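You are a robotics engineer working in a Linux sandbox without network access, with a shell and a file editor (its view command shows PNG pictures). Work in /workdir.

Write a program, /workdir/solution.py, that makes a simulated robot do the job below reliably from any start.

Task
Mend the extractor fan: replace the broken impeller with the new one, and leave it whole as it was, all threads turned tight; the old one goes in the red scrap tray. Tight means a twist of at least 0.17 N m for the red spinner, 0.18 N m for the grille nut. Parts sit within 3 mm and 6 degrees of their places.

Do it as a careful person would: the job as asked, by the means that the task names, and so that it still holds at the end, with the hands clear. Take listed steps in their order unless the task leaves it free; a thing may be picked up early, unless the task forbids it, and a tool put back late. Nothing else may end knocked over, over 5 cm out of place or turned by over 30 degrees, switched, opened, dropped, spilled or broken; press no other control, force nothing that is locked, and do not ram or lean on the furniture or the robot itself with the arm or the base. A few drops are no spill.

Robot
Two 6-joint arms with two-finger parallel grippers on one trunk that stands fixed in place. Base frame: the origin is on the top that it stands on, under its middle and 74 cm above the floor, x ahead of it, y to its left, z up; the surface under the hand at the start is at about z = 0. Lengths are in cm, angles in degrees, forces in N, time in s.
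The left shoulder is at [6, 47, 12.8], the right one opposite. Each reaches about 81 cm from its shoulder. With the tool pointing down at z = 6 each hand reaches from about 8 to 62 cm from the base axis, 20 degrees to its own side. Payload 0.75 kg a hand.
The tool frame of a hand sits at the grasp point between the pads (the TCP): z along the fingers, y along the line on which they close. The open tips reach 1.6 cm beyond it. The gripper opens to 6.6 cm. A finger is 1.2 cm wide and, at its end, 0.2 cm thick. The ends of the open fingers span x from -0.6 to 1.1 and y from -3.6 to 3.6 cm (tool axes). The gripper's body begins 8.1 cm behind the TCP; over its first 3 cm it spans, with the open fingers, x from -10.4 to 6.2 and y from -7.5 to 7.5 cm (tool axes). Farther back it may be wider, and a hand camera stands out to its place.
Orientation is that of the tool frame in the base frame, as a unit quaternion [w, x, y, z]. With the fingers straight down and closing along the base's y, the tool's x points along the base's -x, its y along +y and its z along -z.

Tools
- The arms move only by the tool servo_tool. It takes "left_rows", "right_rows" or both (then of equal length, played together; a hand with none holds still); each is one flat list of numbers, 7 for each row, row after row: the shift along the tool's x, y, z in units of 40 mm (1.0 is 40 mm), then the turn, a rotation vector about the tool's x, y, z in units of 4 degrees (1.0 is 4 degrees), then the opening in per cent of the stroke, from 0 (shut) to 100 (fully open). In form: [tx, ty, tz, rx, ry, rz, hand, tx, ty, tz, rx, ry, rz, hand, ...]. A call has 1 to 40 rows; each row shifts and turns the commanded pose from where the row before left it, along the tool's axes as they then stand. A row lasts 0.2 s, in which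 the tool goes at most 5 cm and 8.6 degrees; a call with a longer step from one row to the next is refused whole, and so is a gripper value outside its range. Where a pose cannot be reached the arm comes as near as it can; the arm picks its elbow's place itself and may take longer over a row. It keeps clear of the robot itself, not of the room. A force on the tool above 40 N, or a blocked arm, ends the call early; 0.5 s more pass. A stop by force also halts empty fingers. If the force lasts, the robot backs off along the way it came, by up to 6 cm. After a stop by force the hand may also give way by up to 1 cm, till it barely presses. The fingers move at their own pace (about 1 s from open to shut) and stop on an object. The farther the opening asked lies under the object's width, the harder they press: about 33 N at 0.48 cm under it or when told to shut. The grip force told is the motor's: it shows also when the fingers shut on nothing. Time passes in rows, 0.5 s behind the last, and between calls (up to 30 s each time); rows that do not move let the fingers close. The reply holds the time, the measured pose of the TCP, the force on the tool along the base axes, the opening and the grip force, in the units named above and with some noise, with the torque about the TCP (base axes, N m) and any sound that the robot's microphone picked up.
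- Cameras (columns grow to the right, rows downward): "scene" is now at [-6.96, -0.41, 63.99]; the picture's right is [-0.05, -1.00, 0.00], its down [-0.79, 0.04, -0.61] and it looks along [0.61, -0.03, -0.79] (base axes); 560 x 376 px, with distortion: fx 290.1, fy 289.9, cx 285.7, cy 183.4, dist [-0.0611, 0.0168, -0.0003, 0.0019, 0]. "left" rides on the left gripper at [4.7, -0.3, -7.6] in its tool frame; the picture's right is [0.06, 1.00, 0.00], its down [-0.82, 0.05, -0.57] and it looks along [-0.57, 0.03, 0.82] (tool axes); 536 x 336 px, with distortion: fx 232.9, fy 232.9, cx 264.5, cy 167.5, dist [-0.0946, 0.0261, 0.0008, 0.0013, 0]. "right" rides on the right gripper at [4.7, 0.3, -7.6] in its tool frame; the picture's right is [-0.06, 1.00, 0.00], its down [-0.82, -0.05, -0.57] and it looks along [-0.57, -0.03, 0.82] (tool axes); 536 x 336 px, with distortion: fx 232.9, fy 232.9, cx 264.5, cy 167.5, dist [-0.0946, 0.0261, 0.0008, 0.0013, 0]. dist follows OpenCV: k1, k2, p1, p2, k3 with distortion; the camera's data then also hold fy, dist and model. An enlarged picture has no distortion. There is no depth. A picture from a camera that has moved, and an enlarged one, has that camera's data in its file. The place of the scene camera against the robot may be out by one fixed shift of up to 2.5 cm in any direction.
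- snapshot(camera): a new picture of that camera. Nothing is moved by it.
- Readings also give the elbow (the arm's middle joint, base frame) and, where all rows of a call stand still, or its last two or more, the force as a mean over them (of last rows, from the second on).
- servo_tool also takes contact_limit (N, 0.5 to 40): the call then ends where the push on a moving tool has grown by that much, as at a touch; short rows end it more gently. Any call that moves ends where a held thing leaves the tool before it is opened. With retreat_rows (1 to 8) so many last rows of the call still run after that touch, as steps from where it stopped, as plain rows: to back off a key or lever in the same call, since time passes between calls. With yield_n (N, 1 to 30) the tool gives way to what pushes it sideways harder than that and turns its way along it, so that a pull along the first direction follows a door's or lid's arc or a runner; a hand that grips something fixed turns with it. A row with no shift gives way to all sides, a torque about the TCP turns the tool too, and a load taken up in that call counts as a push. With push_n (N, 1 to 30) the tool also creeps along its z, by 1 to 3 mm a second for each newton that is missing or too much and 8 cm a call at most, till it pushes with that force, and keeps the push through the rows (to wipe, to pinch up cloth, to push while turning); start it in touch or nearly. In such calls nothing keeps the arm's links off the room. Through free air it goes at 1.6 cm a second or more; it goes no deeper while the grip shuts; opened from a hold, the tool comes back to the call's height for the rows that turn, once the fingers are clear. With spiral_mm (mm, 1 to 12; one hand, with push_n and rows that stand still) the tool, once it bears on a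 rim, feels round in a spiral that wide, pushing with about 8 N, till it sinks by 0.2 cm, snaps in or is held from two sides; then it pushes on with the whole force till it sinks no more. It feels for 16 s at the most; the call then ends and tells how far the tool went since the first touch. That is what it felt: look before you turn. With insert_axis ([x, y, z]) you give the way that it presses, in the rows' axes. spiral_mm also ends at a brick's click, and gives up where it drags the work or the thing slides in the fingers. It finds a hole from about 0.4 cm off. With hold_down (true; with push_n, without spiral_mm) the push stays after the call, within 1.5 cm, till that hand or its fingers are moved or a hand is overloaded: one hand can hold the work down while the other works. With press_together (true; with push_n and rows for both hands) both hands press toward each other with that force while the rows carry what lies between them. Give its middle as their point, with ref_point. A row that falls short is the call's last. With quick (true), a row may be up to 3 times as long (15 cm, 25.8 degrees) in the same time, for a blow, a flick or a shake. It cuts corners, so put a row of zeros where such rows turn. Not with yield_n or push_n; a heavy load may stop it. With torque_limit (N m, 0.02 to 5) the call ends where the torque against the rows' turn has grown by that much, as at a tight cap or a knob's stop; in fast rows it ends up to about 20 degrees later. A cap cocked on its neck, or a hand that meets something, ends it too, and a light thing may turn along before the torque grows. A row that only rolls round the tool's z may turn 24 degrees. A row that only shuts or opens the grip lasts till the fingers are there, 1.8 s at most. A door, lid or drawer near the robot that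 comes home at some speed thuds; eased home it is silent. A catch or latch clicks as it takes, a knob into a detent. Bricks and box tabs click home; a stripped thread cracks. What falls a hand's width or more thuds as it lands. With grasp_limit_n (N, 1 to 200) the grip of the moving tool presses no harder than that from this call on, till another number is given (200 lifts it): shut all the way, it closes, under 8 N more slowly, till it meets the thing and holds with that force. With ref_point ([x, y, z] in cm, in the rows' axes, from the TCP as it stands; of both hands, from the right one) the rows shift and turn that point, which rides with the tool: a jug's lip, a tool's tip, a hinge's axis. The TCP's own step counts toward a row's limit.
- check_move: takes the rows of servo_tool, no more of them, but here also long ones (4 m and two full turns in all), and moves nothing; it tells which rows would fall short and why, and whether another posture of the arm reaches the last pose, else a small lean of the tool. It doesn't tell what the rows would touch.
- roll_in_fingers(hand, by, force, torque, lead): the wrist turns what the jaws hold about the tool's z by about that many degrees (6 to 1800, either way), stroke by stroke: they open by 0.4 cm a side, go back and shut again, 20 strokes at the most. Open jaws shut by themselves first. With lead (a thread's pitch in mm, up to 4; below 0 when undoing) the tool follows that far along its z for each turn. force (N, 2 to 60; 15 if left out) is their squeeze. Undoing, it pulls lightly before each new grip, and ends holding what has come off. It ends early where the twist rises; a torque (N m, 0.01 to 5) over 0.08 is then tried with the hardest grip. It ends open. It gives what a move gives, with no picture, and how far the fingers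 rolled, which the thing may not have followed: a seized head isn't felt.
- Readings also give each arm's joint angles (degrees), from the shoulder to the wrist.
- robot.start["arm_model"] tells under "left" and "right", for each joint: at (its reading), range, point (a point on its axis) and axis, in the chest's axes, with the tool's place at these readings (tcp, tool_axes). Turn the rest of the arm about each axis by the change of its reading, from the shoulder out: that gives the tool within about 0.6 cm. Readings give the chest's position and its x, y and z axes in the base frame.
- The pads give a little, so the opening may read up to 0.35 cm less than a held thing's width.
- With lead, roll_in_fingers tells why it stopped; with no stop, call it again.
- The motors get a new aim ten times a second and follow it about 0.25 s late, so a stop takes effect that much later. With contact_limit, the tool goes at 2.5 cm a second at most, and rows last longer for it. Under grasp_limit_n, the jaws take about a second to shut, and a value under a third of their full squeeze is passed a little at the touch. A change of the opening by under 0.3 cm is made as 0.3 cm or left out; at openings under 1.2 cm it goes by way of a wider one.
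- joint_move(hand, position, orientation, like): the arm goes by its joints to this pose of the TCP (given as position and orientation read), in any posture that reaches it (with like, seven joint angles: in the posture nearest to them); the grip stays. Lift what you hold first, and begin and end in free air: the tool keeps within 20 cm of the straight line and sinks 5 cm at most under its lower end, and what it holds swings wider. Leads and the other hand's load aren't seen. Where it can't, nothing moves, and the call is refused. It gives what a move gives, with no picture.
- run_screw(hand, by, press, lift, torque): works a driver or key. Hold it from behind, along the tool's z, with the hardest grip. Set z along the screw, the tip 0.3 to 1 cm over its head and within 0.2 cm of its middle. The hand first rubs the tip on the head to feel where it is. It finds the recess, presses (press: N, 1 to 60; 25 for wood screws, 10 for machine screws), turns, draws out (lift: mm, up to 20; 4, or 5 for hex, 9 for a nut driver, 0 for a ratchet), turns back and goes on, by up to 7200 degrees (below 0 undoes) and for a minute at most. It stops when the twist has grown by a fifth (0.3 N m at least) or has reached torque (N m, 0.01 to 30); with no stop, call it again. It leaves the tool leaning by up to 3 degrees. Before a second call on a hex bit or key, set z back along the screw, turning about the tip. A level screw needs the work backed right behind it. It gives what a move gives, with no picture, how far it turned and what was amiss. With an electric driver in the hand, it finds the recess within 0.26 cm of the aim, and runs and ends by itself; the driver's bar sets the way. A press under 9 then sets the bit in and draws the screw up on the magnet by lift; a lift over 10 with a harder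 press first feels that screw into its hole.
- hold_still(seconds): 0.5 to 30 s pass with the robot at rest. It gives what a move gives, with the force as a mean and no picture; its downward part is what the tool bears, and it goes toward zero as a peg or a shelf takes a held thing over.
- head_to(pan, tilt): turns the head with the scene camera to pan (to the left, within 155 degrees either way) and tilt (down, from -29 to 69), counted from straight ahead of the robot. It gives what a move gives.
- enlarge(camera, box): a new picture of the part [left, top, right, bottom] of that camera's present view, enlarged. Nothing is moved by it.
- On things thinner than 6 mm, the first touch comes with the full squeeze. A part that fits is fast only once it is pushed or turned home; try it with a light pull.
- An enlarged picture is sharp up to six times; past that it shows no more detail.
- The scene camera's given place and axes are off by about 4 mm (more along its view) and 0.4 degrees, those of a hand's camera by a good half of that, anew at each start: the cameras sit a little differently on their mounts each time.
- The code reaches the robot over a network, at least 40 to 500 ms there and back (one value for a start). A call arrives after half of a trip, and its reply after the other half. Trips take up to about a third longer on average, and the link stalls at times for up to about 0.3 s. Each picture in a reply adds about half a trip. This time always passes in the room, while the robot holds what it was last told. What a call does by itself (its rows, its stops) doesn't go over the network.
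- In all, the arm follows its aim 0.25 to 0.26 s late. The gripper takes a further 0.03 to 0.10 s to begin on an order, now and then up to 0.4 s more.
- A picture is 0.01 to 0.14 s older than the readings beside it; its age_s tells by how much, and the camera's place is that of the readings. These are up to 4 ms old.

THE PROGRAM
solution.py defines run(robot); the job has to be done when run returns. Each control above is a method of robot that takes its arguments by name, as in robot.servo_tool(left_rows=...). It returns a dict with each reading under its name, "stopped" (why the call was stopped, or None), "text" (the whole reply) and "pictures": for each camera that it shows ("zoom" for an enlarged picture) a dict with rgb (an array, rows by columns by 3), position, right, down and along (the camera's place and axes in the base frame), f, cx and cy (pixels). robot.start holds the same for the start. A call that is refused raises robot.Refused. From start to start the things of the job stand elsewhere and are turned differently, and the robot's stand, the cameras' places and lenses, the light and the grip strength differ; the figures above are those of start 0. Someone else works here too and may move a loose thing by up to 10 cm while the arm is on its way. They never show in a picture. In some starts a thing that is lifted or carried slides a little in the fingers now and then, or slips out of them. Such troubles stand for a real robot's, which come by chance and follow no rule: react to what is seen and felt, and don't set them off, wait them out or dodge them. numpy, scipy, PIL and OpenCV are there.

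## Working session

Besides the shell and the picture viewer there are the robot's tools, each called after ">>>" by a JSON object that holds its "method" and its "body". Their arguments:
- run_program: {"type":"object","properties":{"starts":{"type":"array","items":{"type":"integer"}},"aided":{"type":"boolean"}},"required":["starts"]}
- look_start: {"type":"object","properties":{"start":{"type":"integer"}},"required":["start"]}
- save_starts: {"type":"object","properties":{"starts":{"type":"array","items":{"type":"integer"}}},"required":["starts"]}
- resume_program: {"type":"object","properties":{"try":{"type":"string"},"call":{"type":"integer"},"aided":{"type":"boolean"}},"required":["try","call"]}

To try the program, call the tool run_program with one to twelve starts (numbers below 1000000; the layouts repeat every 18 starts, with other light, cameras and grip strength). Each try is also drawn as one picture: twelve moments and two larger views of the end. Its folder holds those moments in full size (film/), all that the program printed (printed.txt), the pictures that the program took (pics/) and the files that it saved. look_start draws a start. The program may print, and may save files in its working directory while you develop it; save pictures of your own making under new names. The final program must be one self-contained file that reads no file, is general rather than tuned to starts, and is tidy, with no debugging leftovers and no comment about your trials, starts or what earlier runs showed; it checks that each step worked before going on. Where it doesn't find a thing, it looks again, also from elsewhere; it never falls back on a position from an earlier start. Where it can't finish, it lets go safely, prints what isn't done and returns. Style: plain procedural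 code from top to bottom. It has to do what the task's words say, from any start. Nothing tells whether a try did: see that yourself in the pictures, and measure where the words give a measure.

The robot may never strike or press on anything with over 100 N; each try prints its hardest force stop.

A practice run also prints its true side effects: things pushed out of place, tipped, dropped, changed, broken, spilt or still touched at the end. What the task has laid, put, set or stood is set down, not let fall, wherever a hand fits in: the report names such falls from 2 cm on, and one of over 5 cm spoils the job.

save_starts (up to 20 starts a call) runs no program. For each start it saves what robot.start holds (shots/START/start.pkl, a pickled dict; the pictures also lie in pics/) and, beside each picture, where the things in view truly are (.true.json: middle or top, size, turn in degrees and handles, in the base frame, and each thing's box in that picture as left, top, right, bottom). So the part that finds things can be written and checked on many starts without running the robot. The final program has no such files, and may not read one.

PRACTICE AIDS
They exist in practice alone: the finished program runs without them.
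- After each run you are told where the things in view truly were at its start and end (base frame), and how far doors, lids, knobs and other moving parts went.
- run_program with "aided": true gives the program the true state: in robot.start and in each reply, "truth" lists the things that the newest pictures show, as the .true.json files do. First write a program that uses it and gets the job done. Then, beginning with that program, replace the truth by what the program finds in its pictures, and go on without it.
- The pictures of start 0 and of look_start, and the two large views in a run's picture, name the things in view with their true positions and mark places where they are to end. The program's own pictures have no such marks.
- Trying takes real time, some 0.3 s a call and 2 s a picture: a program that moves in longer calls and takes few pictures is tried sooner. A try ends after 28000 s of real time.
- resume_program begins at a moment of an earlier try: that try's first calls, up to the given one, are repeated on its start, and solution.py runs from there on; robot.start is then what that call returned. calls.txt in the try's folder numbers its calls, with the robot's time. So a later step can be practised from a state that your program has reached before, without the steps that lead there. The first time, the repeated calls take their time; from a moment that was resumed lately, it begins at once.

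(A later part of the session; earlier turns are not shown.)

```bash
cd /workdir && cat parts/e_calib.py parts/f_map.py
```

```text
# ---------------------------------------------------------------- the fan as the reference for arms and cameras

def fan(x=None):
    """The fan's pose: its origin lies on the table under its middle, its studs along y."""
    px, py, yaw = (S.x if x is None else x)[SLOT['fan']]
    return level(px, py, 0, yaw)


def setup_calibration():
    """Joint offsets and camera mount of each arm, the scene camera's shift and turn, the fan's place."""
    arm = [2.0, 1.0, 1.0, 3.0, 3.0, 3.0, 0.3, 0.3, 0.4, 0.25, 0.25, 0.25]
    S.x = np.zeros(33)
    S.P = np.diag(np.square(arm + arm + [1.3, 1.3, 1.3, 0.4, 0.4, 0.4] + [50, 50, 90]))


def absorb(residual, noise):
    """Iterated Kalman update; residual(x) is zero for a calibration that explains a measurement."""
    x = S.x
    for _ in range(3):
        H = jacobian(lambda v: residual(x + v), len(x))
        gain = S.P @ H.T @ np.linalg.inv(H @ S.P @ H.T + noise)
        x = S.x - gain @ (residual(x) + H @ (S.x - x))
    S.x, S.P = x, S.P - gain @ H @ S.P
    S.P = (S.P + S.P.T) / 2


def absorb_fan(view, fit, moved=True):
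    """The fan stands loose, so its place is taken as new unless nothing has come near it."""
    if moved:
        S.x[SLOT['fan']] += np.r_[miss(fit.pose, fan())[:2], wrap(yaw_of(fit.pose) - yaw_of(fan()))]
        S.P[SLOT['fan'], SLOT['fan']] += np.diag(np.square([1.0, 1.0, 8.0]))
    noise = np.linalg.inv(fit.information * 2 + 1e-3 * np.eye(6))
    lever = jacobian(lambda v: untwist(inv(fit.M) @ twist(v) @ fit.M), 6)
    noise += lever @ np.diag(np.square([0.04] * 3 + [0.08] * 3)) @ lever.T
    absorb(lambda x: untwist(inv(fit.M) @ inv(camera_pose(view, x)) @ fan(x)), noise)
    view.pose = camera_pose(view, S.x)


def absorb_fingers(hand, views):
    """The open fingers, seen against changing backgrounds, tell how the camera sits on the hand."""
    view = SimpleNamespace(**{**vars(views[-1]), 'pose': lens(hand), 'images': {}})
    view.rgb = np.percentile([v.rgb for v in views], 75, axis=0)
    view.hidden = np.zeros_like(view.hidden)
    fingers = kind_of(lambda eye: finger_edges(view.gap), box(1, 1), TIP)
    fit = refine(view, fingers, np.eye(4), [1, 1, 1, 0.01, 0.01, 0.01], 0.6)
    fit = refine(view, fingers, fit.pose, [1, 1, 1, 0.01, 0.01, 0.01], 0.2)
    if fit.share < 0.6:
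        raise Trouble('the %s camera does not show its fingers' % hand)
    tips, mount = [0.3, 0, TIP], S.arm[hand].mount
    absorb(lambda x: apply(inv(twist(x[SLOT[hand]][6:]) @ mount), tips) - apply(fit.M, tips), 0.03 ** 2 * np.eye(3))


def fit_fan(view, reach=2.0, turn=12, spread=(1, 1, 0.3, 0.6, 0.6, 6), heights=(0,)):
    kind = CLOSED_FAN if S.grille.seated else FILTERED_FAN if S.filter.seated else OPEN_FAN
    return search(view, kind, fan()[:3, 3], reach, yaw_of(fan()) + np.arange(-turn, turn + 1, 3), spread, heights)


def outward(hand, point):
    """The level direction from the shoulder to a point."""
    return unit((point - S.arm[hand].points[1]) * [1, 1, 0])


def viewpoint(hand, target, turn, distance, lean=0.0):
    """A tool pose from which the hand's camera sees target beyond the finger tips; None if out of reach."""
    away = outward(hand, target)
    for more in range(0, 46, 3):
        R = rot((lean + more) * np.cross(away, UP)) @ down(target, heading(away) + turn * SIDE[hand])[:3, :3]
        T = frame(target - R @ (lens(hand)[:3, 3] + distance * np.array([-0.31, 0, 0.95])), R)
        if posture(hand, T) is not None:
            return T
    return None


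def calibrate(hand):
    """Looks at the closed fan from several sides."""
    views = []
    for turn, distance, lean in ((0, 23, 0), (50, 20, 12), (110, 19, -5), (60, 18, -8), (-10, 18, 14), (-60, 20, 0),
                                 (20, 24, 20), (-30, 22, -5), (80, 22, 5)):
        T = viewpoint(hand, apply(fan(), [0, 0, 9.6]), turn, distance, lean)
        if T is None or len(views) == 6:
            continue
        move(hand, T, opening=STROKE)
        view = look(hand)
        fit = fit_fan(view, 3 if views else 7, 9, (3, 3, 3, 6, 6, 6), (0, -1.5, 1.5))
        if fit and fit.share > 0.8:
            absorb_fan(view, fit, moved=len(views) > 2 and np.linalg.norm(miss(fit.pose, fan())[:2]) > 1.5)
            views.append(view)
    if len(views) < 4:
        raise Trouble('the %s camera does not find the fan' % hand)
    absorb_fingers(hand, views)


def survey(kind, z, yaws, spread=(1, 1, 0.3, 0.5, 0.5, 6)):
    """Looks for a kind of thing all over the table, turning the head if need be."""
    for pan, tilt in ((None, None), (0, 58), (30, 55), (-30, 55), (0, 45), (0, 69)):
        if pan is not None:
            note(S.robot.head_to(pan=pan, tilt=tilt))
        view = look('scene')
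        eye, sight = view.pose[:3, 3], view.pose[:3, 2]
        middle = eye + sight * (z - eye[2]) / sight[2]
        fit = search(view, kind, middle, 42, yaws, spread, keep=8)
        if fit:
            return view, fit
    raise Trouble('the head camera does not find one of the things')


def surveyed(kind, z, yaws):
    pose = survey(kind, z, yaws, (1, 1, 0.1, 0.3, 0.3, 6))[1].pose
    return level(*pose[:2, 3], z, yaw_of(pose))


# ---------------------------------------------------------------- where there is room

CELL, CORNER = 0.25, np.array([-20.0, -60.0])           # the height map's grid
BOARD_TOP, TRAY_FLOOR = 0.7, 1.1
CLEAR = 13.5                                            # what travels stays above this height
BODY = [np.mgrid[x0:x1:9j, -y:y:11j, z:z:1j].reshape(3, -1).T           # a hand's rail, motor and camera
        for x0, x1, y, z in ((-3, 3, 7.5, -8), (-10.4, -3, 2.3, -8), (3, 6.2, 2.3, -6.8))]


def place(thing):
    return raised(fan() @ thing.seat, thing.rise) if thing.seated else thing.pose


def cells(points):
    return np.clip(np.round((points[..., :2] - CORNER) / CELL).astype(np.int32), 0, [359, 479])


def height_map(without=None, reserved=False):
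    """How high things stand all over the table; with reserved, also where they are to be put."""
    here, housing = np.eye(4), frame(fan()[:3, 3]) if reserved else fan()
    blocks = [(S.board, BOARD.outline, BOARD_TOP), (S.board, box(9, 6.5, -6.2, 15.2), 1.5),         # the board's two rails
              (S.board, box(60, 30, 14, 52), 9), (S.board, box(60, 30, 14, -52), 9),                # beyond its ends
              (here, box(12, 120, -15), 1), (here, disc(5.2), 3), (here, disc(3), 70),              # table's edge, the pole
              (S.tray.pose, TRAY.outline, 2.9), (housing, box(15, 15), 9.6 if S.grille.seated else 7.7)]
    blocks += [(S.board, box(20, 72, 25 + behind), 3 + 2 * behind) for behind in range(13)]         # the leaning leaflet
    blocks += [(here, disc(10.5, *S.arm[hand].points[1][:2]), 25) for hand in HANDS]
    blocks += [(housing, disc(1.3 if S.grille.seated else 0.4, 0, y), 11) for y in (6.4, -6.4)]
    for thing in S.parts:
        if thing is not without:
            pose = thing.spot if reserved and thing.seated else None if thing.seated or thing.held else thing.pose
            blocks += [] if pose is None else [(pose, thing.kind.outline, pose[2, 3] + thing.kind.grip)]
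    heights = np.zeros((360, 480), np.float32)
    for T, outline, height in sorted(blocks, key=lambda block: block[2]):
        cv2.fillConvexPoly(heights, cells(apply(T, outline))[:, ::-1].copy(), float(height))
    if not S.filter.seated and not reserved:
        cv2.fillConvexPoly(heights, cells(apply(fan(), disc(4.65)))[:, ::-1].copy(), 3.0)
    return heights


def body_points(opening):
    """The underside of a hand, in its tool frame."""
    fingers = [[x, side * (opening / 2 + 0.2 + 0.47 * up), TIP - up]
               for side in (1, -1) for up in np.arange(0.5, 8, 0.7) for x in (-0.2 - 0.18 * up, 0.7 + 0.18 * up)]
    return np.vstack([fingers] + BODY)


def opening_for(thing):
    return thing.kind.width + 1.4


def easy_yaw(hand, pose):
    return heading(outward(hand, pose[:3, 3])) + 30 * SIDE[hand]


def tool_for(hand, thing, pose, grasp=None):
    """The tool's pose for the thing at pose, turned so that the hand has the most room; None if there is none."""
    heights = cv2.dilate(height_map(without=thing), np.ones((5, 5), np.uint8))
    body = body_points(opening_for(thing))
    easy = easy_yaw(hand, pose)
    options = [level(*pose[:3, 3], easy + turn) for turn in range(-165, 166, 15)] if thing.kind.round else [pose]
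    best, rating = None, -np.inf
    for option in options:
        T = option @ (down(thing.kind.grip * UP, 0) if grasp is None else inv(grasp))
        points = apply(T, body)
        room = (points[:, 2] - heights[tuple(cells(points).T)]).min()
        value = min(room, 1.0) - abs(wrap(yaw_of(T) - easy)) / 400
        if room > -0.3 and value > rating and all(posture(hand, raised(T, dz)) is not None for dz in (-1, 3.5)):
            best, rating = T, value
    return best


def free_spot(thing, hands):
    """A level place, clear of all else, where these hands can set the thing down and take it up again."""
    heights = height_map(without=thing, reserved=True)
    whole, core = [cv2.fillConvexPoly(np.zeros((81, 81), np.uint8), np.int32(outline[:, :2] / CELL + 40.5), 1)
                   for outline in (thing.kind.outline, thing.kind.outline * min(1, 0.3 + 1.5 / thing.kind.radius))]
    top = cv2.dilate(heights, whole)
    even = np.uint8((top == cv2.erode(heights, core)) & (top < BOARD_TOP + 0.1))
    room = CELL * cv2.distanceTransform(even, cv2.DIST_L2, 5)
    xy = CORNER + CELL * np.moveaxis(np.indices(heights.shape), 0, -1)
    cost = np.linalg.norm(xy - fan()[:2, 3], axis=2) - 6 * np.minimum(room, 3)
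    cost += 25 * (heights > 0) * (thing.kind.colour == 'black')             # black hardly shows on the board
    for hand in hands:
        distance = np.linalg.norm(xy - S.arm[hand].points[1][:2], axis=2)
        cost[(distance < 17) | (distance > 56.5) | ((xy[..., 0] < 13) & (xy[..., 1] * SIDE[hand] < 0))] = np.inf
    cost[(room < 0.9) | (np.linalg.norm(xy, axis=2) < 15)] = np.inf
    for _ in range(40):
        cell = np.unravel_index(np.argmin(cost), cost.shape)
        if np.isinf(cost[cell]):
            break
        for yaw in (0, -90 * SIDE[S.main]):
            pose = level(*xy[cell], heights[cell], yaw)
            if all(tool_for(hand, thing, pose) is not None for hand in hands):
                return pose
        cost[np.linalg.norm(xy - xy[cell], axis=2) < 1.5] = np.inf
    raise Trouble('there is no room for the %s' % thing.name)


def within_reach(hand, T):
    """T, leaned about the TCP as far as the arm needs it."""
    axis = np.cross(outward(hand, T[:3, 3]), UP)
    leaned = (frame(T[:3, 3], rot(lean * axis) @ T[:3, :3]) for lean in range(0, 60, 2))
    return next((L for L in leaned if stretch(hand, L) < REACH - 0.3), T)


def aloft(hand, T):
    """T at the height at which the hand, and what it holds, clears all things."""
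    held = S.arm[hand].held
    return within_reach(hand, raised(T, max(0, CLEAR + (held.kind.grip if held else TIP) - T[2, 3])))


def travel(hand, goal, opening=None):
    move(hand, aloft(hand, tool(hand)), aloft(hand, goal), within_reach(hand, goal), opening=opening)


def rest(hand):
    goal = down((22, 32 * SIDE[hand], 22), 0)
    if np.abs(miss(goal, tool(hand))).max() > 3:
        travel(hand, goal)
```

```bash
cd /workdir && cat parts/g_handle.py
```

```text
# ---------------------------------------------------------------- finding things

def solid(thing):
    return np.vstack([thing.kind.outline, thing.kind.outline + thing.kind.height * UP])


def view_past(camera):
    """A picture in which the other hand, and what the hands hold, are marked as hidden."""
    view = look(camera)
    for hand in HANDS:
        M, held = inv(view.pose) @ tool(hand), S.arm[hand].held
        hulls = [] if hand == camera else finger_hulls(gap(hand)) + [np.vstack(BODY)]
        hulls += [apply(held.grasp, solid(held))] if held else []
        hide(view, M, [hull for hull in hulls if apply(M, hull)[:, 2].min() > 2])
    return view


def overlook(hand, target, distance):
    """Pictures of a place from one side after another."""
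    for turn, more in ((30, 0), (110, 3), (-50, 3), (30, 10)):
        T = viewpoint(hand, target, turn, distance + more)
        if T is not None:
            travel(hand, T, None if S.arm[hand].held else STROKE)
            yield view_past(hand)


def find_fan(hand):
    for view in overlook(hand, apply(fan(), [0, 0, 9]), 21):
        fit = fit_fan(view) or fit_fan(view, 12, 42)
        if fit:
            absorb_fan(view, fit)
            return view
    raise Trouble('the fan is not to be found')


def see_fan(hand):
    """Measures the fan from where the hand is.  Gives the picture, or None if the fan is not where it was."""
    view = view_past(hand)
    fit = fit_fan(view)
    if fit is None:
        return None
    absorb_fan(view, fit)
    return view


def watch_fan():
    """Tells from the head whether the fan has been moved, while a wide thing blocks the hand's view."""
    view = closer(look('scene'), apply(fan(), [0, 0, 7]), 19)
    fit = fit_fan(view) or fit_fan(view, 12, 42)
    if fit and np.abs(miss(fit.pose, fan()) / [0.4, 0.4, 9, 9, 9, 2.5]).max() > 1:
        absorb_fan(view, fit)


def spy(view, thing, reach, middle=None):
    """Looks in a picture for a loose thing, and notes its place."""
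    kind, pose = thing.kind, thing.pose
    for other in S.parts:
        if other is not thing and other.kind is kind:
            hide(view, inv(view.pose) @ place(other), [solid(other)])
    yaws = [0] if kind.round else yaw_of(pose) + (np.arange(-9, 10, 3) if reach < 3 else np.arange(-90, 90, 3))
    doubt = 0.05 if thing.put_by == view.camera and reach < 3 else 0.3
    fit = search(view, kind, pose[:3, 3] if middle is None else middle, reach, yaws, (1, 1, doubt, 1, 1, 6))
    if fit is None:
        return False
    found = fit.pose[:3, 3]
    if np.linalg.norm((found - pose[:3, 3])[:2]) > 2.5:
        ground = height_map(without=thing)[tuple(cells(found))]
        if ground > 4.5:
            return False
        ray = found + kind.height * UP - view.pose[:3, 3]
        found, thing.put_by = found + ray * (ground - found[2]) / ray[2], None
    thing.pose = level(*found, yaw_of(fit.pose))
    return True


def find(hand, thing):
    """Looks for a loose thing where it was, then round about, then all over the table."""
    for view in overlook(hand, apply(thing.pose, thing.kind.height * UP), 23):
        if spy(view, thing, 2.5) or spy(view, thing, 14):
            return
    for each in HANDS:
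        travel(each, down((24, 46 * SIDE[each], 30), 0))
    tiles = [np.array([x, y, 0.3]) for x in (2, 20, 38) for y in (-28, 0, 28)]
    for middle in sorted(tiles, key=lambda tile: np.linalg.norm(tile - thing.pose[:3, 3])):
        note(S.robot.head_to(pan=float(heading(middle + [30, 0, 0])), tilt=66))
        if spy(closer(look('scene'), middle, 14), thing, 17, middle):
            return
    raise Trouble('the %s is not to be found' % thing.name)


def sight(hand, thing):
    """Measures a thing from close by, before it is gripped."""
    if not thing.seated:
        view = look(hand)
        return spy(closer(view, apply(thing.pose, thing.kind.height * UP), 3) if thing.kind.round else view, thing, 1.5)
    return see_fan(hand) is not None


def check_hold(hand):
    """Measures how the held thing sits in the fingers."""
    thing = S.arm[hand].held
    kind = thing.kind
    view = look(hand)
    if kind.round:
        view = closer(view, apply(tool(hand) @ thing.grasp, kind.height * UP * 0.7), 0.9 * kind.width)
    view.pose = lens(hand)
    tilt = 0.5 if kind.round else 3.0
    fits = [refine(view, kind, thing.grasp, (0.5, 0.5, 0.1, tilt, tilt, 3), slack) for slack in (0.15, 0.4)]
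    fit = max(fits, key=lambda fit: fit.share)
    if fit.share > kind.enough:
        thing.grasp = fit.pose
    return fit.share > kind.enough


# ---------------------------------------------------------------- taking and putting

def shut(hand, thing):
    stay(hand, 0, 5)
    return abs(gap(hand) - thing.kind.width) < 0.4


def release(hand, thing):
    """Takes the load off, opens, and rises clear of the thing."""
    arm = S.arm[hand]
    arm.aim, arm.held, thing.held = arm.q.copy(), None, False
    stay(hand)
    stay(hand, opening_for(thing), 4)
    move(hand, within_reach(hand, raised(tool(hand), 3.0)), step=0.6)


def sink(hand, depth):
    """Lowers the tool gently by depth, or till it meets something.  Gives the way that was left."""
    arm = S.arm[hand]
    bottom, left = raised(tool(hand), -depth), depth
    while left > 0.2:
        follow(hand, line(hand, raised(bottom, max(0, left - 0.6)), step=0.15), free=False, contact_limit=10)
        before, left = left, -miss(bottom, tool(hand))[2]
        if before - left < 0.15:
            break
    arm.aim = arm.q.copy()
    return left


def reach_round(hand, thing):
    """Brings the open fingers round a thing.  False if it was not where it had been seen."""
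    if not thing.seated:
        find(hand, thing)
    elif thing is S.filter:
        if not measure_filter(hand):
            return False
    else:
        find_fan(hand)
    if thing.seated and abs(wrap(yaw_of(place(thing)) - easy_yaw(hand, fan()))) > 90:
        thing.seat = thing.seat @ level(0, 0, 0, 180)           # all parts look the same after half a turn
    goal = tool_for(hand, thing, place(thing))
    if goal is None:
        return False
    travel(hand, raised(goal, 3.0), opening_for(thing))
    if not sight(hand, thing):
        return False
    goal = down(apply(place(thing), thing.kind.grip * UP), yaw_of(goal if thing.kind.round else place(thing)))
    settle(hand, raised(goal, 2.2), 0.12, 0.3, 4)
    if sink(hand, -miss(goal, tool(hand))[2]) > 0.45:
        move(hand, raised(goal, 3.0), step=0.6)
        return False
    settle(hand, goal, 0.08, 0.15, 4)
    return True


def measure_filter(hand):
    """Notes how the filter is turned in the fan."""
    view = find_fan(hand)
    fit = search(view, FILTER, place(S.filter)[:3, 3], 0.4, yaw_of(place(S.filter)) + np.arange(-90, 90, 3))
    if fit:
        S.filter.seat = level(*S.filter.seat[:3, 3], yaw_of(inv(fan()) @ fit.pose))
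    return fit is not None


def take(hand, thing):
    """Grips a thing and draws it straight up, off whatever it sits on."""
    if not reach_round(hand, thing):
        return False
    if not (unscrew(hand, thing) if thing.seated and thing.kind.travel else shut(hand, thing)):
        release(hand, thing)
        return False
    T, pose = tool(hand), place(thing)
    thing.grasp = inv(T) @ (level(*pose[:3, 3], yaw_of(T)) if thing.kind.round else pose)
    thing.grasp[1, 3] = 0
    height = 1.5 + thing.seated * (3.5 if thing is S.grille else thing.kind.entry)
    S.arm[hand].held, thing.held, thing.seated, thing.pose = thing, True, False, pose
    move(hand, within_reach(hand, raised(T, height)), step=0.35)
    return True


def set_down(hand, thing, pose):
    """Sets the held thing down on a level place.  False if something was in the way."""
    goal = tool_for(hand, thing, pose, thing.grasp)
    if goal is None:
        return False
    travel(hand, raised(goal, 2.5))
    check_hold(hand)
    move(hand, raised(goal, 1.2), step=0.6)
    if sink(hand, 1.4 - miss(goal, tool(hand))[2]) > 2.2:
        return False
    T = tool(hand) @ thing.grasp
    thing.pose, thing.put_by = level(*T[:3, 3], yaw_of(T)), hand
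    release(hand, thing)
    return True


def mount(hand, thing):
    """Lowers the held thing onto its stud, shaft or ring.  False if it would not go on."""
    kind, wide = thing.kind, thing.kind.radius > 2
    for shift in ((0, 0), (0, 0), (0.13, 0), (-0.13, 0), (0, 0.13), (0, -0.13)):
        if np.linalg.norm((tool(hand) - fan() @ thing.seat)[:2, 3]) > 2:
            move(hand, aloft(hand, tool(hand)))
            if wide:
                watch_fan()
            goal = tool_for(hand, thing, raised(fan() @ thing.seat, kind.travel), thing.grasp)
            if goal is None:
                return False
            travel(hand, raised(goal, 11.6 - thing.seat[2, 3] if wide else kind.entry + 2))
        check_hold(hand)
        if not wide and not see_fan(hand):
            find_fan(hand)
            continue
        resting = raised(fan() @ thing.seat, kind.travel)
        if kind.round:
            resting = level(*resting[:3, 3], yaw_of(tool(hand) @ thing.grasp))
        goal = resting @ frame(shift + (0,)) @ inv(thing.grasp)
        if wide:
            settle(hand, within_reach(hand, raised(goal, kind.entry + 1.5)), 0.1, 0.3, 4)
            move(hand, raised(goal, kind.entry + 0.4), step=0.4)
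        settle(hand, raised(goal, kind.entry + 0.35), 0.04, 0.12)
        if sink(hand, 0.2 - miss(goal, tool(hand))[2]) < 0.48:
            thing.seated, thing.rise = True, kind.travel
            release(hand, thing)
            return True
        move(hand, within_reach(hand, raised(goal, kind.entry + 1.5)), step=0.4)
    return False


def carry(thing, target=None):
    """Brings a thing to the level place that target() gives, or else onto its seat in the fan.
    Where no hand can do that alone, the thing goes by way of a place between the arms."""
    for _ in range(8):
        end = target() if target else fan() @ thing.seat
        takers, putters = [[hand for hand in (S.main, S.helper) if tool_for(hand, thing, pose) is not None] or [S.main]
                           for pose in (place(thing), end)]
        hand = next((hand for hand in takers if hand in putters), takers[0])
        rest(OTHER[hand])
        if hand in putters and not target and thing.kind.radius > 2:
            find_fan(hand)
        try:
            if not take(hand, thing):
                continue
            if hand in putters and (set_down(hand, thing, target()) if target else mount(hand, thing)):
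                return hand
            if not set_down(hand, thing, free_spot(thing, [hand] if hand in putters else HANDS)):
                raise Trouble('the %s cannot be set down' % thing.name)
        except Dropped:
            S.arm[hand].held, thing.held, thing.put_by = None, False, None
            thing.pose = level(*tool(hand)[:2, 3], BOARD_TOP, yaw_of(thing.pose))
    raise Trouble('the %s could not be brought to its place' % thing.name)
```

```bash
cd /workdir && cat parts/h_threads.py parts/i_run.py parts/z_main.py; cat dev/harness.py dev/go.py
```

```text
# ---------------------------------------------------------------- the threads

PITCH = 0.1
TIGHT = 0.3                 # N m, the twist that is aimed at
HOLD_DOWN = 12.0            # N, enough to keep the loose fan from turning


def turn_fan(goal):
    """Turns the closed fan by its handle, as it stands."""
    hand = S.main
    rest(S.helper)
    find_fan(hand)
    for _ in range(4):
        if np.abs(miss(goal, fan()) / [1.5, 1.5, 1, 1, 1, 4]).max() < 1:
            return
        if reach_round(hand, S.grille) and shut(hand, S.grille):
            grasp = inv(fan()) @ tool(hand)
            move(hand, goal @ grasp)
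            turned = tool(hand) @ inv(grasp)
            S.x[SLOT['fan']] = *turned[:2, 3], yaw_of(turned)
        release(hand, S.grille)
        if not see_fan(hand):
            find_fan(hand)
    raise Trouble('the fan cannot be turned')


def steadying_pose():
    """The helper's shut fingers on the grille, leaning back past the other nut and out of the main hand's way.
    They come from the nearer side of that nut, unless the wrist would be nearly straight there."""
    hand, options = S.helper, []
    for side in (-1, 1):
        spot = fan()[:3, 3] + [2.5 * side, 2.3 * SIDE[hand], 9.75]
        away = unit([-0.36 * side, -SIDE[hand], 0])
        R = rot(50 * np.cross(away, UP)) @ down(spot, heading(away) + 90 * SIDE[hand])[:3, :3]
        options.append(within_reach(hand, frame(spot - TIP * R[:, 2], R)))
    q = posture(hand, options[0])
    return options[int(q is None or q[4] < 20)]


def steady():
    hand = S.helper
    travel(hand, raised(steadying_pose(), 3.5), 0)
    view = view_past(hand)
    fit = fit_fan(view, 1.5, 3, (1, 1, 1, 2, 2, 2))
    if fit:
        absorb_fan(view, fit, moved=False)
    settle(hand, raised(steadying_pose(), 0.8), 0.2, 0.2, 3)
    sink(hand, 1.6)
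    press(hand, HOLD_DOWN)


def unsteady():
    stay(S.helper)
    move(S.helper, within_reach(S.helper, raised(tool(S.helper), 3.5)), step=0.7)
    rest(S.helper)


def wrist(hand):
    """The wrist's roll, clockwise."""
    return -SIDE[hand] * S.arm[hand].command[5]


def roll_to(hand, angle):
    roll(hand, angle - wrist(hand))


def measure_rise(view, thing):
    """Notes how far a nut or the spinner stands above its seat."""
    fits = [refine(view, thing.kind, raised(fan() @ thing.seat, rise), (0.04, 0.04, 0.4, 0.1, 0.1, 0.1), 0.25)
            for rise in (0, thing.kind.travel)]
    fit = max(fits, key=lambda fit: fit.share)
    return fit.pose[2, 3] - thing.seat[2, 3] if fit.share > thing.kind.enough else None


def grip_knob(hand, thing):
    """Grips a nut or the spinner on its thread, with the wrist's axis on the thread's."""
    view = see_fan(hand)
    if view is None:
        return False
    thing.seen_rise = measure_rise(view, thing)
    settle(hand, down(apply(place(thing), thing.kind.grip * UP), yaw_of(tool(hand))), 0.07, 0.15, 4)
    return shut(hand, thing)


def loosen(hand, thing):
    """The first quarter turn, with the fan held down: by the helper for a nut, by the hand itself for the spinner."""
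    roll_to(hand, 45 - 110 * SIDE[hand])           # the hand's motor stays away from the helper
    if thing.kind is NUT:
        steady()
    if grip_knob(hand, thing):
        if thing.kind is SPINNER:
            press(hand, HOLD_DOWN)
        thing.tight = not roll(hand, -90, rate=6)
    stay(hand, opening_for(thing), 3)
    if thing.kind is NUT:
        unsteady()


def comes_off(hand, thing):
    """Tries whether the gripped knob can be lifted without the fan."""
    T = tool(hand)
    move(hand, raised(T, 1.0), step=0.25)
    fit = fit_fan(view_past(hand), spread=(1, 1, 1, 3, 3, 6))
    if fit and apply(fit.pose, thing.seat[:3, 3])[2] - thing.seat[2, 3] < 0.35:
        thing.rise += tool(hand)[2, 3] - T[2, 3]
        return True
    sink(hand, 1.0)
    return False


def unscrew(hand, thing):
    """Begins with the open fingers round the knob, and ends holding it, clear of its thread."""
    if thing.tight:
        loosen(hand, thing)
    for _ in range(0 if thing.tight else 14):
        roll_to(hand, 155)
        if not grip_knob(hand, thing):
            return False
        roll(hand, -310)
        thing.rise = min(thing.kind.travel, thing.rise + PITCH * 310 / 360)
        if thing.rise == thing.kind.travel and comes_off(hand, thing):
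            return True
        stay(hand, opening_for(thing), 3)
    return False


def run_down(hand, thing):
    """Turns a knob down its thread till it meets its seat.  False if the thread doesn't take."""
    for stroke in range(14):
        roll_to(hand, -155)
        if not grip_knob(hand, thing):
            return False
        press(hand, HOLD_DOWN if thing.kind is SPINNER else 3.0)
        free = roll(hand, 310, rate=22 if thing.rise > 0.2 else 12, torque_limit=0.1)
        stay(hand, opening_for(thing), 3)
        thing.rise = max(0.0, thing.rise - PITCH * 310 / 360)
        if not free:
            thing.rise = 0.0
            return True
    return False


def tighten(hand, thing):
    """Turns a seated knob on in small steps, till the twist has grown enough beyond the wrist's own friction."""
    for attempt in range(4):
        roll_to(hand, -50 - 110 * SIDE[hand])
        if thing.kind is NUT and attempt == 0:
            steady()
        idle = np.mean([felt_twist(hand, 4) for _ in range(4)][1:])
        if grip_knob(hand, thing):
            if thing.kind is SPINNER:
                press(hand, HOLD_DOWN)
            thing.tight = any(felt_twist(hand, 4) > idle + TIGHT and felt_twist(hand, 1) > idle + TIGHT for _ in range(22))
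        stay(hand, opening_for(thing), 3)
        if thing.tight:
            break
    if thing.kind is NUT:
        unsteady()
    return thing.tight


def felt_twist(hand, by):
    roll(hand, by, rate=2.1, pause=2)
    return S.now[hand + '_moment'][2]


# ---------------------------------------------------------------- the job

def part(name, kind, seat, pose=None):
    """A thing of the job.  Its seat is its pose in the fan's frame; pose counts while it lies elsewhere."""
    return SimpleNamespace(name=name, kind=kind, seat=seat, pose=pose, seated=pose is None, held=False, tight=True,
                           rise=0.0, spot=None, put_by=None)


def get_ready(robot):
    """Calibrates arms and cameras on the fan, finds the other things, and plans where the parts will lie."""
    S.robot = robot
    setup_calibration()
    setup_arms(robot.start)
    S.nuts = [part('grille nut', NUT, level(0, y, 9.6, 0)) for y in (6.4, -6.4)]
    S.grille = part('grille', GRILLE, level(0, 0, 7.2, 0))
    S.filter = part('filter', FILTER, level(0, 0, 7.2, 90))
    S.spinner = part('spinner', SPINNER, level(0, 0, 5.5, 0))
    S.old = part('broken impeller', OLD_IMPELLER, level(0, 0, 2.9, 0))
    for hand in HANDS:
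        rest(hand)
    absorb_fan(*survey(CLOSED_FAN, 0, range(-90, 90, 4), (1, 1, 1.5, 0.5, 0.5, 6)))
    for hand in HANDS:
        calibrate(hand)
        rest(hand)
    view = closer(look('scene'), apply(fan(), [0, 0, 8]), 13)
    fit = fit_fan(view, 3, 3, (1, 1, 1, 0.5, 0.5, 3))
    if fit:
        absorb_fan(view, fit, moved=False)
    S.home = fan()
    S.board = surveyed(BOARD, 0, np.arange(-30, 30.1, 1.5))
    S.tray = part('scrap tray', TRAY, None, surveyed(TRAY, BOARD_TOP, range(-45, 45, 5)))
    S.new = part('new impeller', NEW_IMPELLER, S.old.seat, surveyed(NEW_IMPELLER, BOARD_TOP, [0]))
    S.parts = [S.old, S.new, S.grille, S.filter, *S.nuts, S.spinner]
    S.main = 'left' if S.tray.pose[1, 3] < S.home[1, 3] else 'right'
    S.helper = OTHER[S.main]
    plan_spots()


def plan_spots():
    if tool_for(S.helper, S.old, place(S.old)) is None:
        S.old.spot = free_spot(S.old, HANDS)
    for thing in S.parts[2:]:
        thing.spot = free_spot(thing, [S.main])


def face(nut):
    """Turns the fan so that this nut is on the main hand's side."""
    turn_fan(level(*S.home[:2, 3], 0, 0 if nut.seat[1, 3] * SIDE[S.main] > 0 else 180))


def remove(thing):
    if thing.kind is NUT:
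        face(thing)
    carry(thing, lambda: free_spot(thing, [S.main]))


def scrap(thing):
    for _ in range(3):
        hand = carry(thing, lambda: raised(S.tray.pose, TRAY_FLOOR - BOARD_TOP))
        find(hand, S.tray)
        find(hand, thing)
        if np.abs((inv(S.tray.pose) @ thing.pose)[:2, 3]).max() < 2:
            return
    raise Trouble('the %s is not in the tray' % thing.name)


def install(thing):
    if thing.kind is NUT:
        face(thing)
    for _ in range(3):
        hand = carry(thing)
        thing.tight = False
        if not thing.kind.travel:
            return
        if reach_round(hand, thing) and run_down(hand, thing) and tighten(hand, thing):
            release(hand, thing)
            return
    raise Trouble('the %s is not in its place' % thing.name)


def steps():
    order = sorted(S.nuts, key=lambda nut: -SIDE[S.main] * place(nut)[1, 3]) + [S.grille, S.filter, S.spinner]
    return [(remove, thing) for thing in order] + [(scrap, S.old), (install, S.new)] + [(install, thing) for thing in order[::-1]]


def let_go():
    """Puts down what a hand still holds, and takes both hands away."""
    for hand in HANDS:
        try:
            thing = S.arm[hand].held
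            if thing is None:
                stay(hand, gap(hand) + 1.4, 4)
            else:
                set_down(hand, thing, free_spot(thing, [hand]))
            rest(hand)
        except (Trouble, S.robot.Refused) as trouble:
            print('The %s hand could not get clear: %s' % (hand, trouble))


def run(robot):
    left = None
    try:
        get_ready(robot)
        left = steps()
        while left:
            step, thing = left[0]
            step(thing)
            del left[0]
        turn_fan(S.home)
        for hand in HANDS:
            rest(hand)
    except (Trouble, robot.Refused) as trouble:
        let_go()
        undone = ['%s the %s' % (step.__name__, thing.name) for step, thing in left or []]
        print('Stopped: %s.  Not done: %s.' % (trouble, ', '.join(undone + ['turn the fan back']) if left is not None else 'the whole job'))


# ================= dev harness
import pickle, os, zlib, time as _time, traceback, sys as _sys
np.set_printoptions(suppress=True, linewidth=250, precision=2)
LOG = open('log.txt', 'w')
def log(*a): print(getattr(S.robot, 'n', 0), *a, file=LOG, flush=True)
class Rec:
    def __init__(s, robot): s.r = robot; s.start = robot.start; s.Refused = robot.Refused; s.n = 0; s.log = open('calls.pkl', 'wb'); s.txt = open('mycalls.txt', 'w'); s.truth = robot.start.get('truth')
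    def __getattr__(s, name):
        def f(**k):
            r = getattr(s.r, name)(**k); s.n += 1
            if r.get('truth'): s.truth = r['truth']
            pickle.dump((s.n, name, k, {a: b for a, b in r.items() if a != 'pictures'}), s.log); s.log.flush()
            extra = [l for l in r['text'].split('\n') if l and not l.startswith(('left_', 'right_', 'chest', 'head', 'clock', 'left joints', 'right joints', 'taken'))]
            h = 'left' if 'left_rows' in k else 'right'
            print(s.n, name, r.get('clock'), {a: (len(b) // 7 if 'rows' in a else b) for a, b in k.items()}, r.get(h + '_position', ''), r.get(h + '_wrist_force', ''), r.get(h + '_moment', ''), r.get(h + '_finger_gap', ''), r['stopped'] or '', extra or '', _sys._getframe(2).f_code.co_name, file=s.txt, flush=True)
            if name == 'servo_tool' and (r['stopped'] or extra): log('  !!', r['stopped'], extra)
            return r
        return f
def checkpoint(name):
    d = {k: v for k, v in vars(S).items() if k != 'robot'}
    kinds = [(t, t.kind) for t in S.parts + [S.tray]]
    for t, _ in kinds: t.kind = None
    pickle.dump(d, open('ck_%s.pkl' % name, 'wb'))
    for t, k in kinds: t.kind = k
    print('CK', name, S.robot.n, 't', S.now['clock'], 'real', round(_time.time() - T0)); log('CK', name, S.now['clock'])
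def restore(path):
    d = pickle.load(open(path, 'rb')); vars(S).update(d)
    for t in S.parts + [S.tray]:
        t.kind = {'grille nut': NUT, 'grille': GRILLE, 'filter': FILTER, 'spinner': SPINNER, 'broken impeller': OLD_IMPELLER, 'new impeller': NEW_IMPELLER, 'scrap tray': TRAY}[t.name]
T0 = _time.time()
_mv = make_view
def make_view(camera, picture):
    v = _mv(camera, picture)
    v.n = S.robot.n
    os.makedirs('views', exist_ok=True)
    d = {k: a for k, a in vars(v).items() if k not in ('images',)}
    d['x'] = S.x.copy(); d['truth'] = S.robot.truth
    if camera != 'scene':
        d['mount'] = S.arm[camera].mount; d['grasp'] = S.arm[camera].held and S.arm[camera].held.grasp
    open('views/%04d_%s.pkz' % (v.n, camera), 'wb').write(zlib.compress(pickle.dumps(d), 1))
    return v
TN = {'grille nut': 'grille nut', 'grille': 'fan grille', 'filter': 'dust filter', 'spinner': 'spinner', 'broken impeller': 'broken imp', 'new impeller': 'new imp', 'scrap tray': 'scrap'}
def truth(name, near=None):
    c = [o for o in S.robot.truth or [] if TN.get(name, name) in o['name'] and 'centre' in o]
    if near is not None: c.sort(key=lambda o: np.linalg.norm(np.array(o['centre'][:2]) - near[:2]))
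    return c[0] if c else None
def tt(name, near=None):
    o = truth(name, near)
    return 'T[%s %s z%s y%s t%s]' % (name[:4], o['centre'][:2], o['foot_top_z'][0], o['yaw'], o['tilt']) if o else ''
def r2(a): return np.round(a, 2).tolist()
def P6(T): return r2(np.r_[T[:3, 3], yaw_of(T), tilt_of(T)])
def watch(name, after):
    f = globals()[name]
    def g(*a, **k):
        r = f(*a, **k)
        try: log(name, after(r, *a, **k))
        except Exception as e: log(name, 'LOGFAIL', repr(e))
        return r
    g.__name__ = name; globals()[name] = g
watch('fit_fan', lambda r, v, *a, **k: (v.camera, v.n, r and (r2([r.share, r.seen]), r2(miss(r.pose, fan())), r2(P6(r.pose)[:2] + P6(r.pose)[3:4])), tt('housing')))
watch('absorb_fingers', lambda r, h, v: r2(S.x[SLOT[h]]))
watch('surveyed', lambda r, *a: P6(r))
watch('spy', lambda r, v, t, reach, *a: (v.n, t.name, reach, r, P6(t.pose), tt(t.name, t.pose[:3, 3])))
watch('check_hold', lambda r, h: (r, r2(untwist(down((0, 0, 0), 0) @ S.arm[h].held.grasp)), gap(h), tt(S.arm[h].held.name, tool(h)[:3, 3]), P6(tool(h) @ S.arm[h].held.grasp)))
watch('settle', lambda r, h, g, *a: (r, r2(miss(g, tool(h)))))
watch('sink', lambda r, h, d: (r2([d, r]), P6(tool(h)), S.now[h + '_wrist_force']))
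watch('shut', lambda r, h, t: (r, gap(h)))
watch('press', lambda r, h, f: (r, P6(tool(h)), S.now[h + '_wrist_force']))
watch('measure_rise', lambda r, v, t: (r and r2(r), r2(t.rise), tt(t.name, place(t)[:3, 3])))
watch('felt_twist', lambda r, h, by: (r, r2(wrist(h)), r2(S.arm[h].command[5] - S.arm[h].q[5])))
watch('free_spot', lambda r, t, h: (t.name, P6(r)))
for _n in ('comes_off', 'reach_round', 'take', 'mount', 'set_down', 'run_down', 'tighten', 'unscrew'):
    watch(_n, lambda r, h, t, *a: (h, t.name, r, tt(t.name, tool(h)[:3, 3])))
def dev_run(robot, ck=None, n=0, stop=99):
    robot = Rec(robot)
    try:
        if ck:
            S.robot = robot; robot.n = n; restore(ck); note(robot.start)
        else:
            get_ready(robot); S.todo = [(s.__name__, t) for s, t in steps()]; S.k = 0; checkpoint('00')
        while S.k < min(stop, len(S.todo)):
            name, thing = S.todo[S.k]; log('=====', S.k, name, thing.name)
            globals()[name](thing); S.k += 1; checkpoint('%02d' % S.k)
        if S.k == len(S.todo):
            turn_fan(S.home)
            for hand in HANDS: rest(hand)
            look('scene'); print('FINISHED', S.now['clock'], 'real', round(_time.time() - T0))
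    except Exception:
        log(traceback.format_exc()); print(traceback.format_exc()[-700:]); look('scene'); look('left'); look('right')
def run(robot): dev_run(robot)
```

```bash
cd /workdir && cat st.py; grep -v SWEEP runs/021_start2/log.txt | awk '$1<110' | cut -c1-200 | tail -32
```

```text
# st.py run from to : compact story of a run
import sys,re,ast
run,a,b=sys.argv[1],int(sys.argv[2]),int(sys.argv[3]); k=-1; out=[]
for l in open(f'runs/{run}/log.txt'):
    l=l.replace('np.','').rstrip(); w=l.split()
    if '=====' in l: k=int(w[2]); out.append('\n'+l+'\n') if a<=k<=b else 0; continue
    if not a<=k<=b or len(w)<2: continue
    n,f=w[0],w[1]; T=re.findall(r"T\[\w+ \[(.*?)\] z(\S+) y(\S+) t(\d+)",l); T=' T(%s z%s y%s t%s)'%(T[0][0].replace(' ',''),T[0][1],T[0][2].replace('.0',''),T[0][3]) if T else ''
    nums=re.findall(r'-?\d+\.?\d*',l.split(f,1)[1].split("'T[")[0])
    if f=='fit_fan':
        if 'None' in l: out.append(f'{n}:fan-NONE{T}')
        else:
            m=[float(x) for x in nums[3:9]]
            if max(abs(m[0]),abs(m[1]))>.15 or abs(m[5])>1.2 or float(nums[1])<.85: out.append(f"{n}:fan{'R' if 'right' in l else 'S' if 'scene' in l else ''}({nums[1]}|{m[0]},{m[1]},{m[5]}){T if abs(m[5])>3 else ''}")
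    elif f=='settle':
        if 'False' in l: out.append(f'{n}:unsettled({",".join(nums[:3])})')
    elif f=='measure_rise': out.append(f"\n  {n}:rise({'None' if 'None' in l else nums[0]}/{nums[-1]}){T}")
    elif f=='felt_twist': out.append(nums[0].replace('0.','.'))
    elif f=='!!': out.append(f"{n}:STOP[{'torque' if 'torque grew' in l else 'touch' if 'as much as' in l else l[12:90]}]")
    elif f=='shut': out.append(f'{n}:shut({nums[0]})') if 'False' in l else 0
    elif f=='press': out.append(f'press({nums[-1]})')
    elif f=='sink': out.append(f'{n}:sink({nums[0]}>{nums[1]} z{nums[4]} F{nums[-1]})')
    elif f=='spy': out.append(f"{n}:spy({nums[1]},{'ok' if 'True' in l else 'NO'} {nums[2]},{nums[3]},{nums[4]}){T}")
    elif f=='check_hold': out.append(f"{n}:hold({'ok' if 'True' in l else 'NO'} {','.join(nums[:6])} gap{nums[6]})")
    elif f in ('reach_round','unscrew') and 'True' in l: pass
    elif f=='free_spot': out.append(f'spot({nums[0]},{nums[1]})')
    elif w[0].isdigit(): out.append(f"{n}:{f.upper()}{'-FAIL' if 'False' in l else ''}{T}\n" if T or 'False' in l or 'True' in l else l+'\n')
print(' '.join(out))
34 free_spot ('broken impeller', [27.25, -2.5, 0.7, -0.0, 0.0])
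34 free_spot ('grille', [6.5, 15.75, 0.0, -0.0, 0.0])
34 free_spot ('filter', [-1.5, 30.75, 0.0, -90.0, 0.0])
34 free_spot ('grille nut', [13.5, 27.5, 0.0, -0.0, 0.0])
34 free_spot ('grille nut', [14.0, 5.5, 0.0, -0.0, 0.0])
34 free_spot ('spinner', [32.0, 24.0, 0.7, -0.0, 0.0])
34 ===== 0 x
36 fit_fan ('left', 36, ([1.0, 0.79], [0.02, 0.01, 0.01, -0.09, -0.0, -0.0], [34.0, 12.29, -32.71]), 'T[hous [33.9, 12.1] z0.7 y-123.0 t0]')
38 fit_fan ('left', 38, ([1.0, 0.79], [0.01, -0.02, -0.01, -0.07, -0.01, 0.0], [34.01, 12.29, -32.7]), 'T[hous [33.9, 12.1] z0.7 y-123.0 t0]')
40 fit_fan ('left', 40, ([1.0, 0.36], [-0.04, -0.01, -0.02, -0.01, -0.05, -0.02], [33.96, 12.29, -32.71]), 'T[hous [33.9, 12.1] z0.7 y-123.0 t0]')
41 settle (True, [0.07, -0.02, -0.08, -0.21, -0.06, 0.05])
44 sink ([2.28, 0.01], [33.86, 12.37, 11.41, -32.88, 0.18], [1.3, -1.1, 3.1])
45 settle (True, [0.0, -0.01, 0.11, -0.02, -0.03, 0.03])
45 reach_round ('left', 'grille', True, 'T[gril [33.9, 12.1] z7.2 y-123.0 t0]')
46 shut (True, 1.71)
51 fit_fan ('left', 51, ([1.0, 0.34], [-0.02, 0.0, -0.0, 0.01, -0.09, -1.05], [34.13, 12.08, -2.11]), 'T[hous [34.1, 11.9] z0.7 y-92.0 t0]')
53 fit_fan ('left', 53, ([0.99, 0.81], [0.07, 0.0, 0.0, 0.13, 0.02, 0.09], [34.18, 12.08, -2.02]), 'T[hous [34.1, 11.9] z0.7 y-92.0 t0]')
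55 fit_fan ('left', 55, ([1.0, 0.45], [-0.0, 0.01, -0.03, -0.16, -0.19, -0.1], [34.18, 12.06, -2.14]), 'T[hous [34.1, 11.9] z0.7 y-92.0 t0]')
56 settle (True, [0.09, -0.06, -0.21, 0.39, 0.15, 0.09])
60 sink ([2.41, -0.19], [34.43, 18.52, 11.21, -15.31, 0.56], [1.0, 0.5, 2.3])
62 settle (True, [0.01, -0.05, 0.01, -0.15, 0.19, -0.35])
62 reach_round ('left', 'grille nut', True, 'T[gril [34.4, 18.3] z9.6 y-92.0 t0]')
65 fit_fan ('right', 65, ([0.88, 0.34], [-1.24, 0.04, -0.12, -0.59, 0.01, 0.61], [32.92, 12.13, -1.51]), 'T[hous [34.1, 11.9] z0.7 y-92.0 t0]')
68 settle (False, [-0.06, -0.04, 0.28, 0.1, 0.2, 0.15])
70   !! stopped in row 6 (right hand): the force on the tool changed by as much as was asked; the commanded pose now lies on the row's line, as far along as the tool got ["stopped in row 6 (right hand
70 sink ([1.6, 1.01], [37.14, 8.9, 10.64, 20.04, 50.04], [2.6, 3.2, 1.2])
71 press (True, [37.11, 8.87, 10.61, 19.54, 50.24], [2.5, 2.4, 12.0])
72 fit_fan ('left', 72, ([0.88, 0.26], [-1.68, 0.13, -0.12, 0.69, 0.74, 0.38], [32.54, 12.43, -0.84]), 'T[hous [34.1, 11.9] z0.7 y-92.0 t0]')
72 measure_rise (None, 0.0, 'T[gril [34.4, 18.3] z9.6 y-92.0 t0]')
76 settle (False, [0.01, 0.1, 0.06, 0.05, 0.13, 0.2])
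77 shut (False, 0.0)
```

```bash
cd /workdir && grep -v SWEEP runs/021_start2/log.txt | awk '$1>=500' | cut -c1-200 | head -60; ls runs/021_start2 runs/020_start0
```

```text
514 fit_fan ('left', 514, ([1.0, 0.83], [0.06, -0.02, 0.02, 0.12, -0.09, 0.65], [34.68, 14.4, -0.58]), 'T[hous [34.1, 13.7] z0.7 y-92.0 t0]')
516 fit_fan ('left', 516, ([1.0, 0.79], [-0.01, 0.01, 0.03, 0.14, 0.09, 0.02], [34.64, 14.39, -0.59]), 'T[hous [34.1, 13.7] z0.7 y-92.0 t0]')
518 fit_fan ('left', 518, ([1.0, 0.35], [-0.06, 0.04, 0.0, -0.02, -0.09, -0.08], [34.6, 14.4, -0.69]), 'T[hous [34.1, 13.7] z0.7 y-92.0 t0]')
522 settle (False, [0.03, -0.11, -0.05, -0.27, -0.16, 0.19])
526 sink ([2.25, -0.04], [34.66, 14.35, 11.36, -0.81, 0.14], [1.0, -1.5, 2.5])
527 settle (True, [0.02, -0.04, 0.04, -0.16, -0.27, -0.01])
527 reach_round ('left', 'grille', True, 'T[gril [34.1, 13.7] z7.2 y-92.0 t0]')
528 shut (True, 1.71)
533 fit_fan ('left', 533, ([0.99, 0.35], [-0.03, 0.0, 0.01, 0.03, -0.06, 0.1], [34.63, 13.41, 0.84]), 'T[hous [34.1, 12.7] z0.7 y-90.0 t0]')
533 free_spot ('grille nut', [13.5, 27.5, 0.0, -0.0, 0.0])
535 fit_fan ('left', 535, ([1.0, 0.82], [0.09, -0.01, 0.03, 0.06, -0.04, 0.08], [34.71, 13.4, 0.91]), 'T[hous [34.1, 12.7] z0.7 y-90.0 t0]')
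537 fit_fan ('left', 537, ([1.0, 0.44], [0.02, -0.02, -0.04, -0.14, -0.21, -0.14], [34.71, 13.37, 0.76]), 'T[hous [34.1, 12.7] z0.7 y-90.0 t0]')
541 settle (False, [-0.09, 0.0, -0.06, 0.3, 0.33, -0.13])
545 sink ([2.26, 0.05], [34.66, 19.76, 11.47, -13.59, 0.42], [2.3, -3.2, 1.8])
545 settle (True, [-0.07, 0.02, -0.05, 0.27, 0.32, -0.0])
545 reach_round ('left', 'grille nut', True, 'T[gril [34.2, 19.1] z9.6 y-41.0 t0]')
547 fit_fan ('left', 547, ([0.98, 0.31], [-0.1, -0.23, -0.02, -0.08, -0.01, -0.03], [34.57, 13.15, 0.74]), 'T[hous [34.1, 12.7] z0.7 y-90.0 t0]')
547 measure_rise (None, 0.01, 'T[gril [34.2, 19.1] z9.6 y-41.0 t0]')
550 settle (True, [-0.02, 0.02, 0.05, 0.02, -0.08, -0.2])
551 shut (True, 2.33)
555 fit_fan ('left', 555, None, 'T[hous [28.1, 19.4] z0.7 y-178.0 t0]')
555 unscrew ('left', 'grille nut', False, 'T[gril [34.5, 19.6] z9.6 y-93.0 t0]')
558 take ('left', 'grille nut', False, 'T[gril [34.5, 19.6] z9.6 y-93.0 t0]')
558 free_spot ('grille nut', [13.5, 27.5, 0.0, -0.0, 0.0])
560 fit_fan ('left', 560, None, 'T[hous [28.1, 19.4] z0.7 y-178.0 t0]')
560 fit_fan ('left', 560, None, 'T[hous [28.1, 19.4] z0.7 y-178.0 t0]')
562 fit_fan ('left', 562, None, 'T[hous [28.1, 19.4] z0.7 y-178.0 t0]')
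562 fit_fan ('left', 562, None, 'T[hous [28.1, 19.4] z0.7 y-178.0 t0]')
564 fit_fan ('left', 564, None, 'T[hous [28.1, 19.4] z0.7 y-178.0 t0]')
564 fit_fan ('left', 564, None, 'T[hous [28.1, 19.4] z0.7 y-178.0 t0]')
566 fit_fan ('left', 566, None, 'T[hous [28.1, 19.4] z0.7 y-178.0 t0]')
566 fit_fan ('left', 566, None, 'T[hous [28.1, 19.4] z0.7 y-178.0 t0]')
566 Traceback (most recent call last):
  File "solution.py", line 1588, in run
    for name, thing in S.todo[:4]: remove(thing)
                                   ~~~~~~^^^^^^^
  File "solution.py", line 1404, in remove
    carry(thing, lambda: free_spot(thing, [S.main]))
    ~~~~~^^^^^^^^^^^^^^^^^^^^^^^^^^^^^^^^^^^^^^^^^^^
  File "solution.py", line 1173, in carry
    if not take(hand, thing):
           ~~~~^^^^^^^^^^^^^
  File "solution.py", line 1522, in g
    r = f(*a, **k)
  File "solution.py", line 1099, in take
    if not reach_round(hand, thing):
           ~~~~~~~~~~~^^^^^^^^^^^^^
  File "solution.py", line 1522, in g
    r = f(*a, **k)
  File "solution.py", line 1070, in reach_round
    find_fan(hand)
    ~~~~~~~~^^^^^^
  File "solution.py", line 951, in find_fan
    raise Trouble('the fan is not to be found')
<run_path>.Trouble: the fan is not to be found
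runs/020_start0:
calls.pkl
calls.txt
ck_00.pkl
ck_01.pkl
ck_02.pkl
ck_03.pkl
ck_04.pkl
ck_05.pkl
ck_06.pkl
ck_07.pkl
ck_08.pkl
ck_09.pkl
ck_10.pkl
ck_11.pkl
ck_12.pkl
film
film.png
log.txt
mycalls.txt
pics
printed.txt
solution.py
views

runs/021_start2:
calls.pkl
calls.txt
film
film.png
log.txt
mycalls.txt
pics
printed.txt
solution.py
views
```

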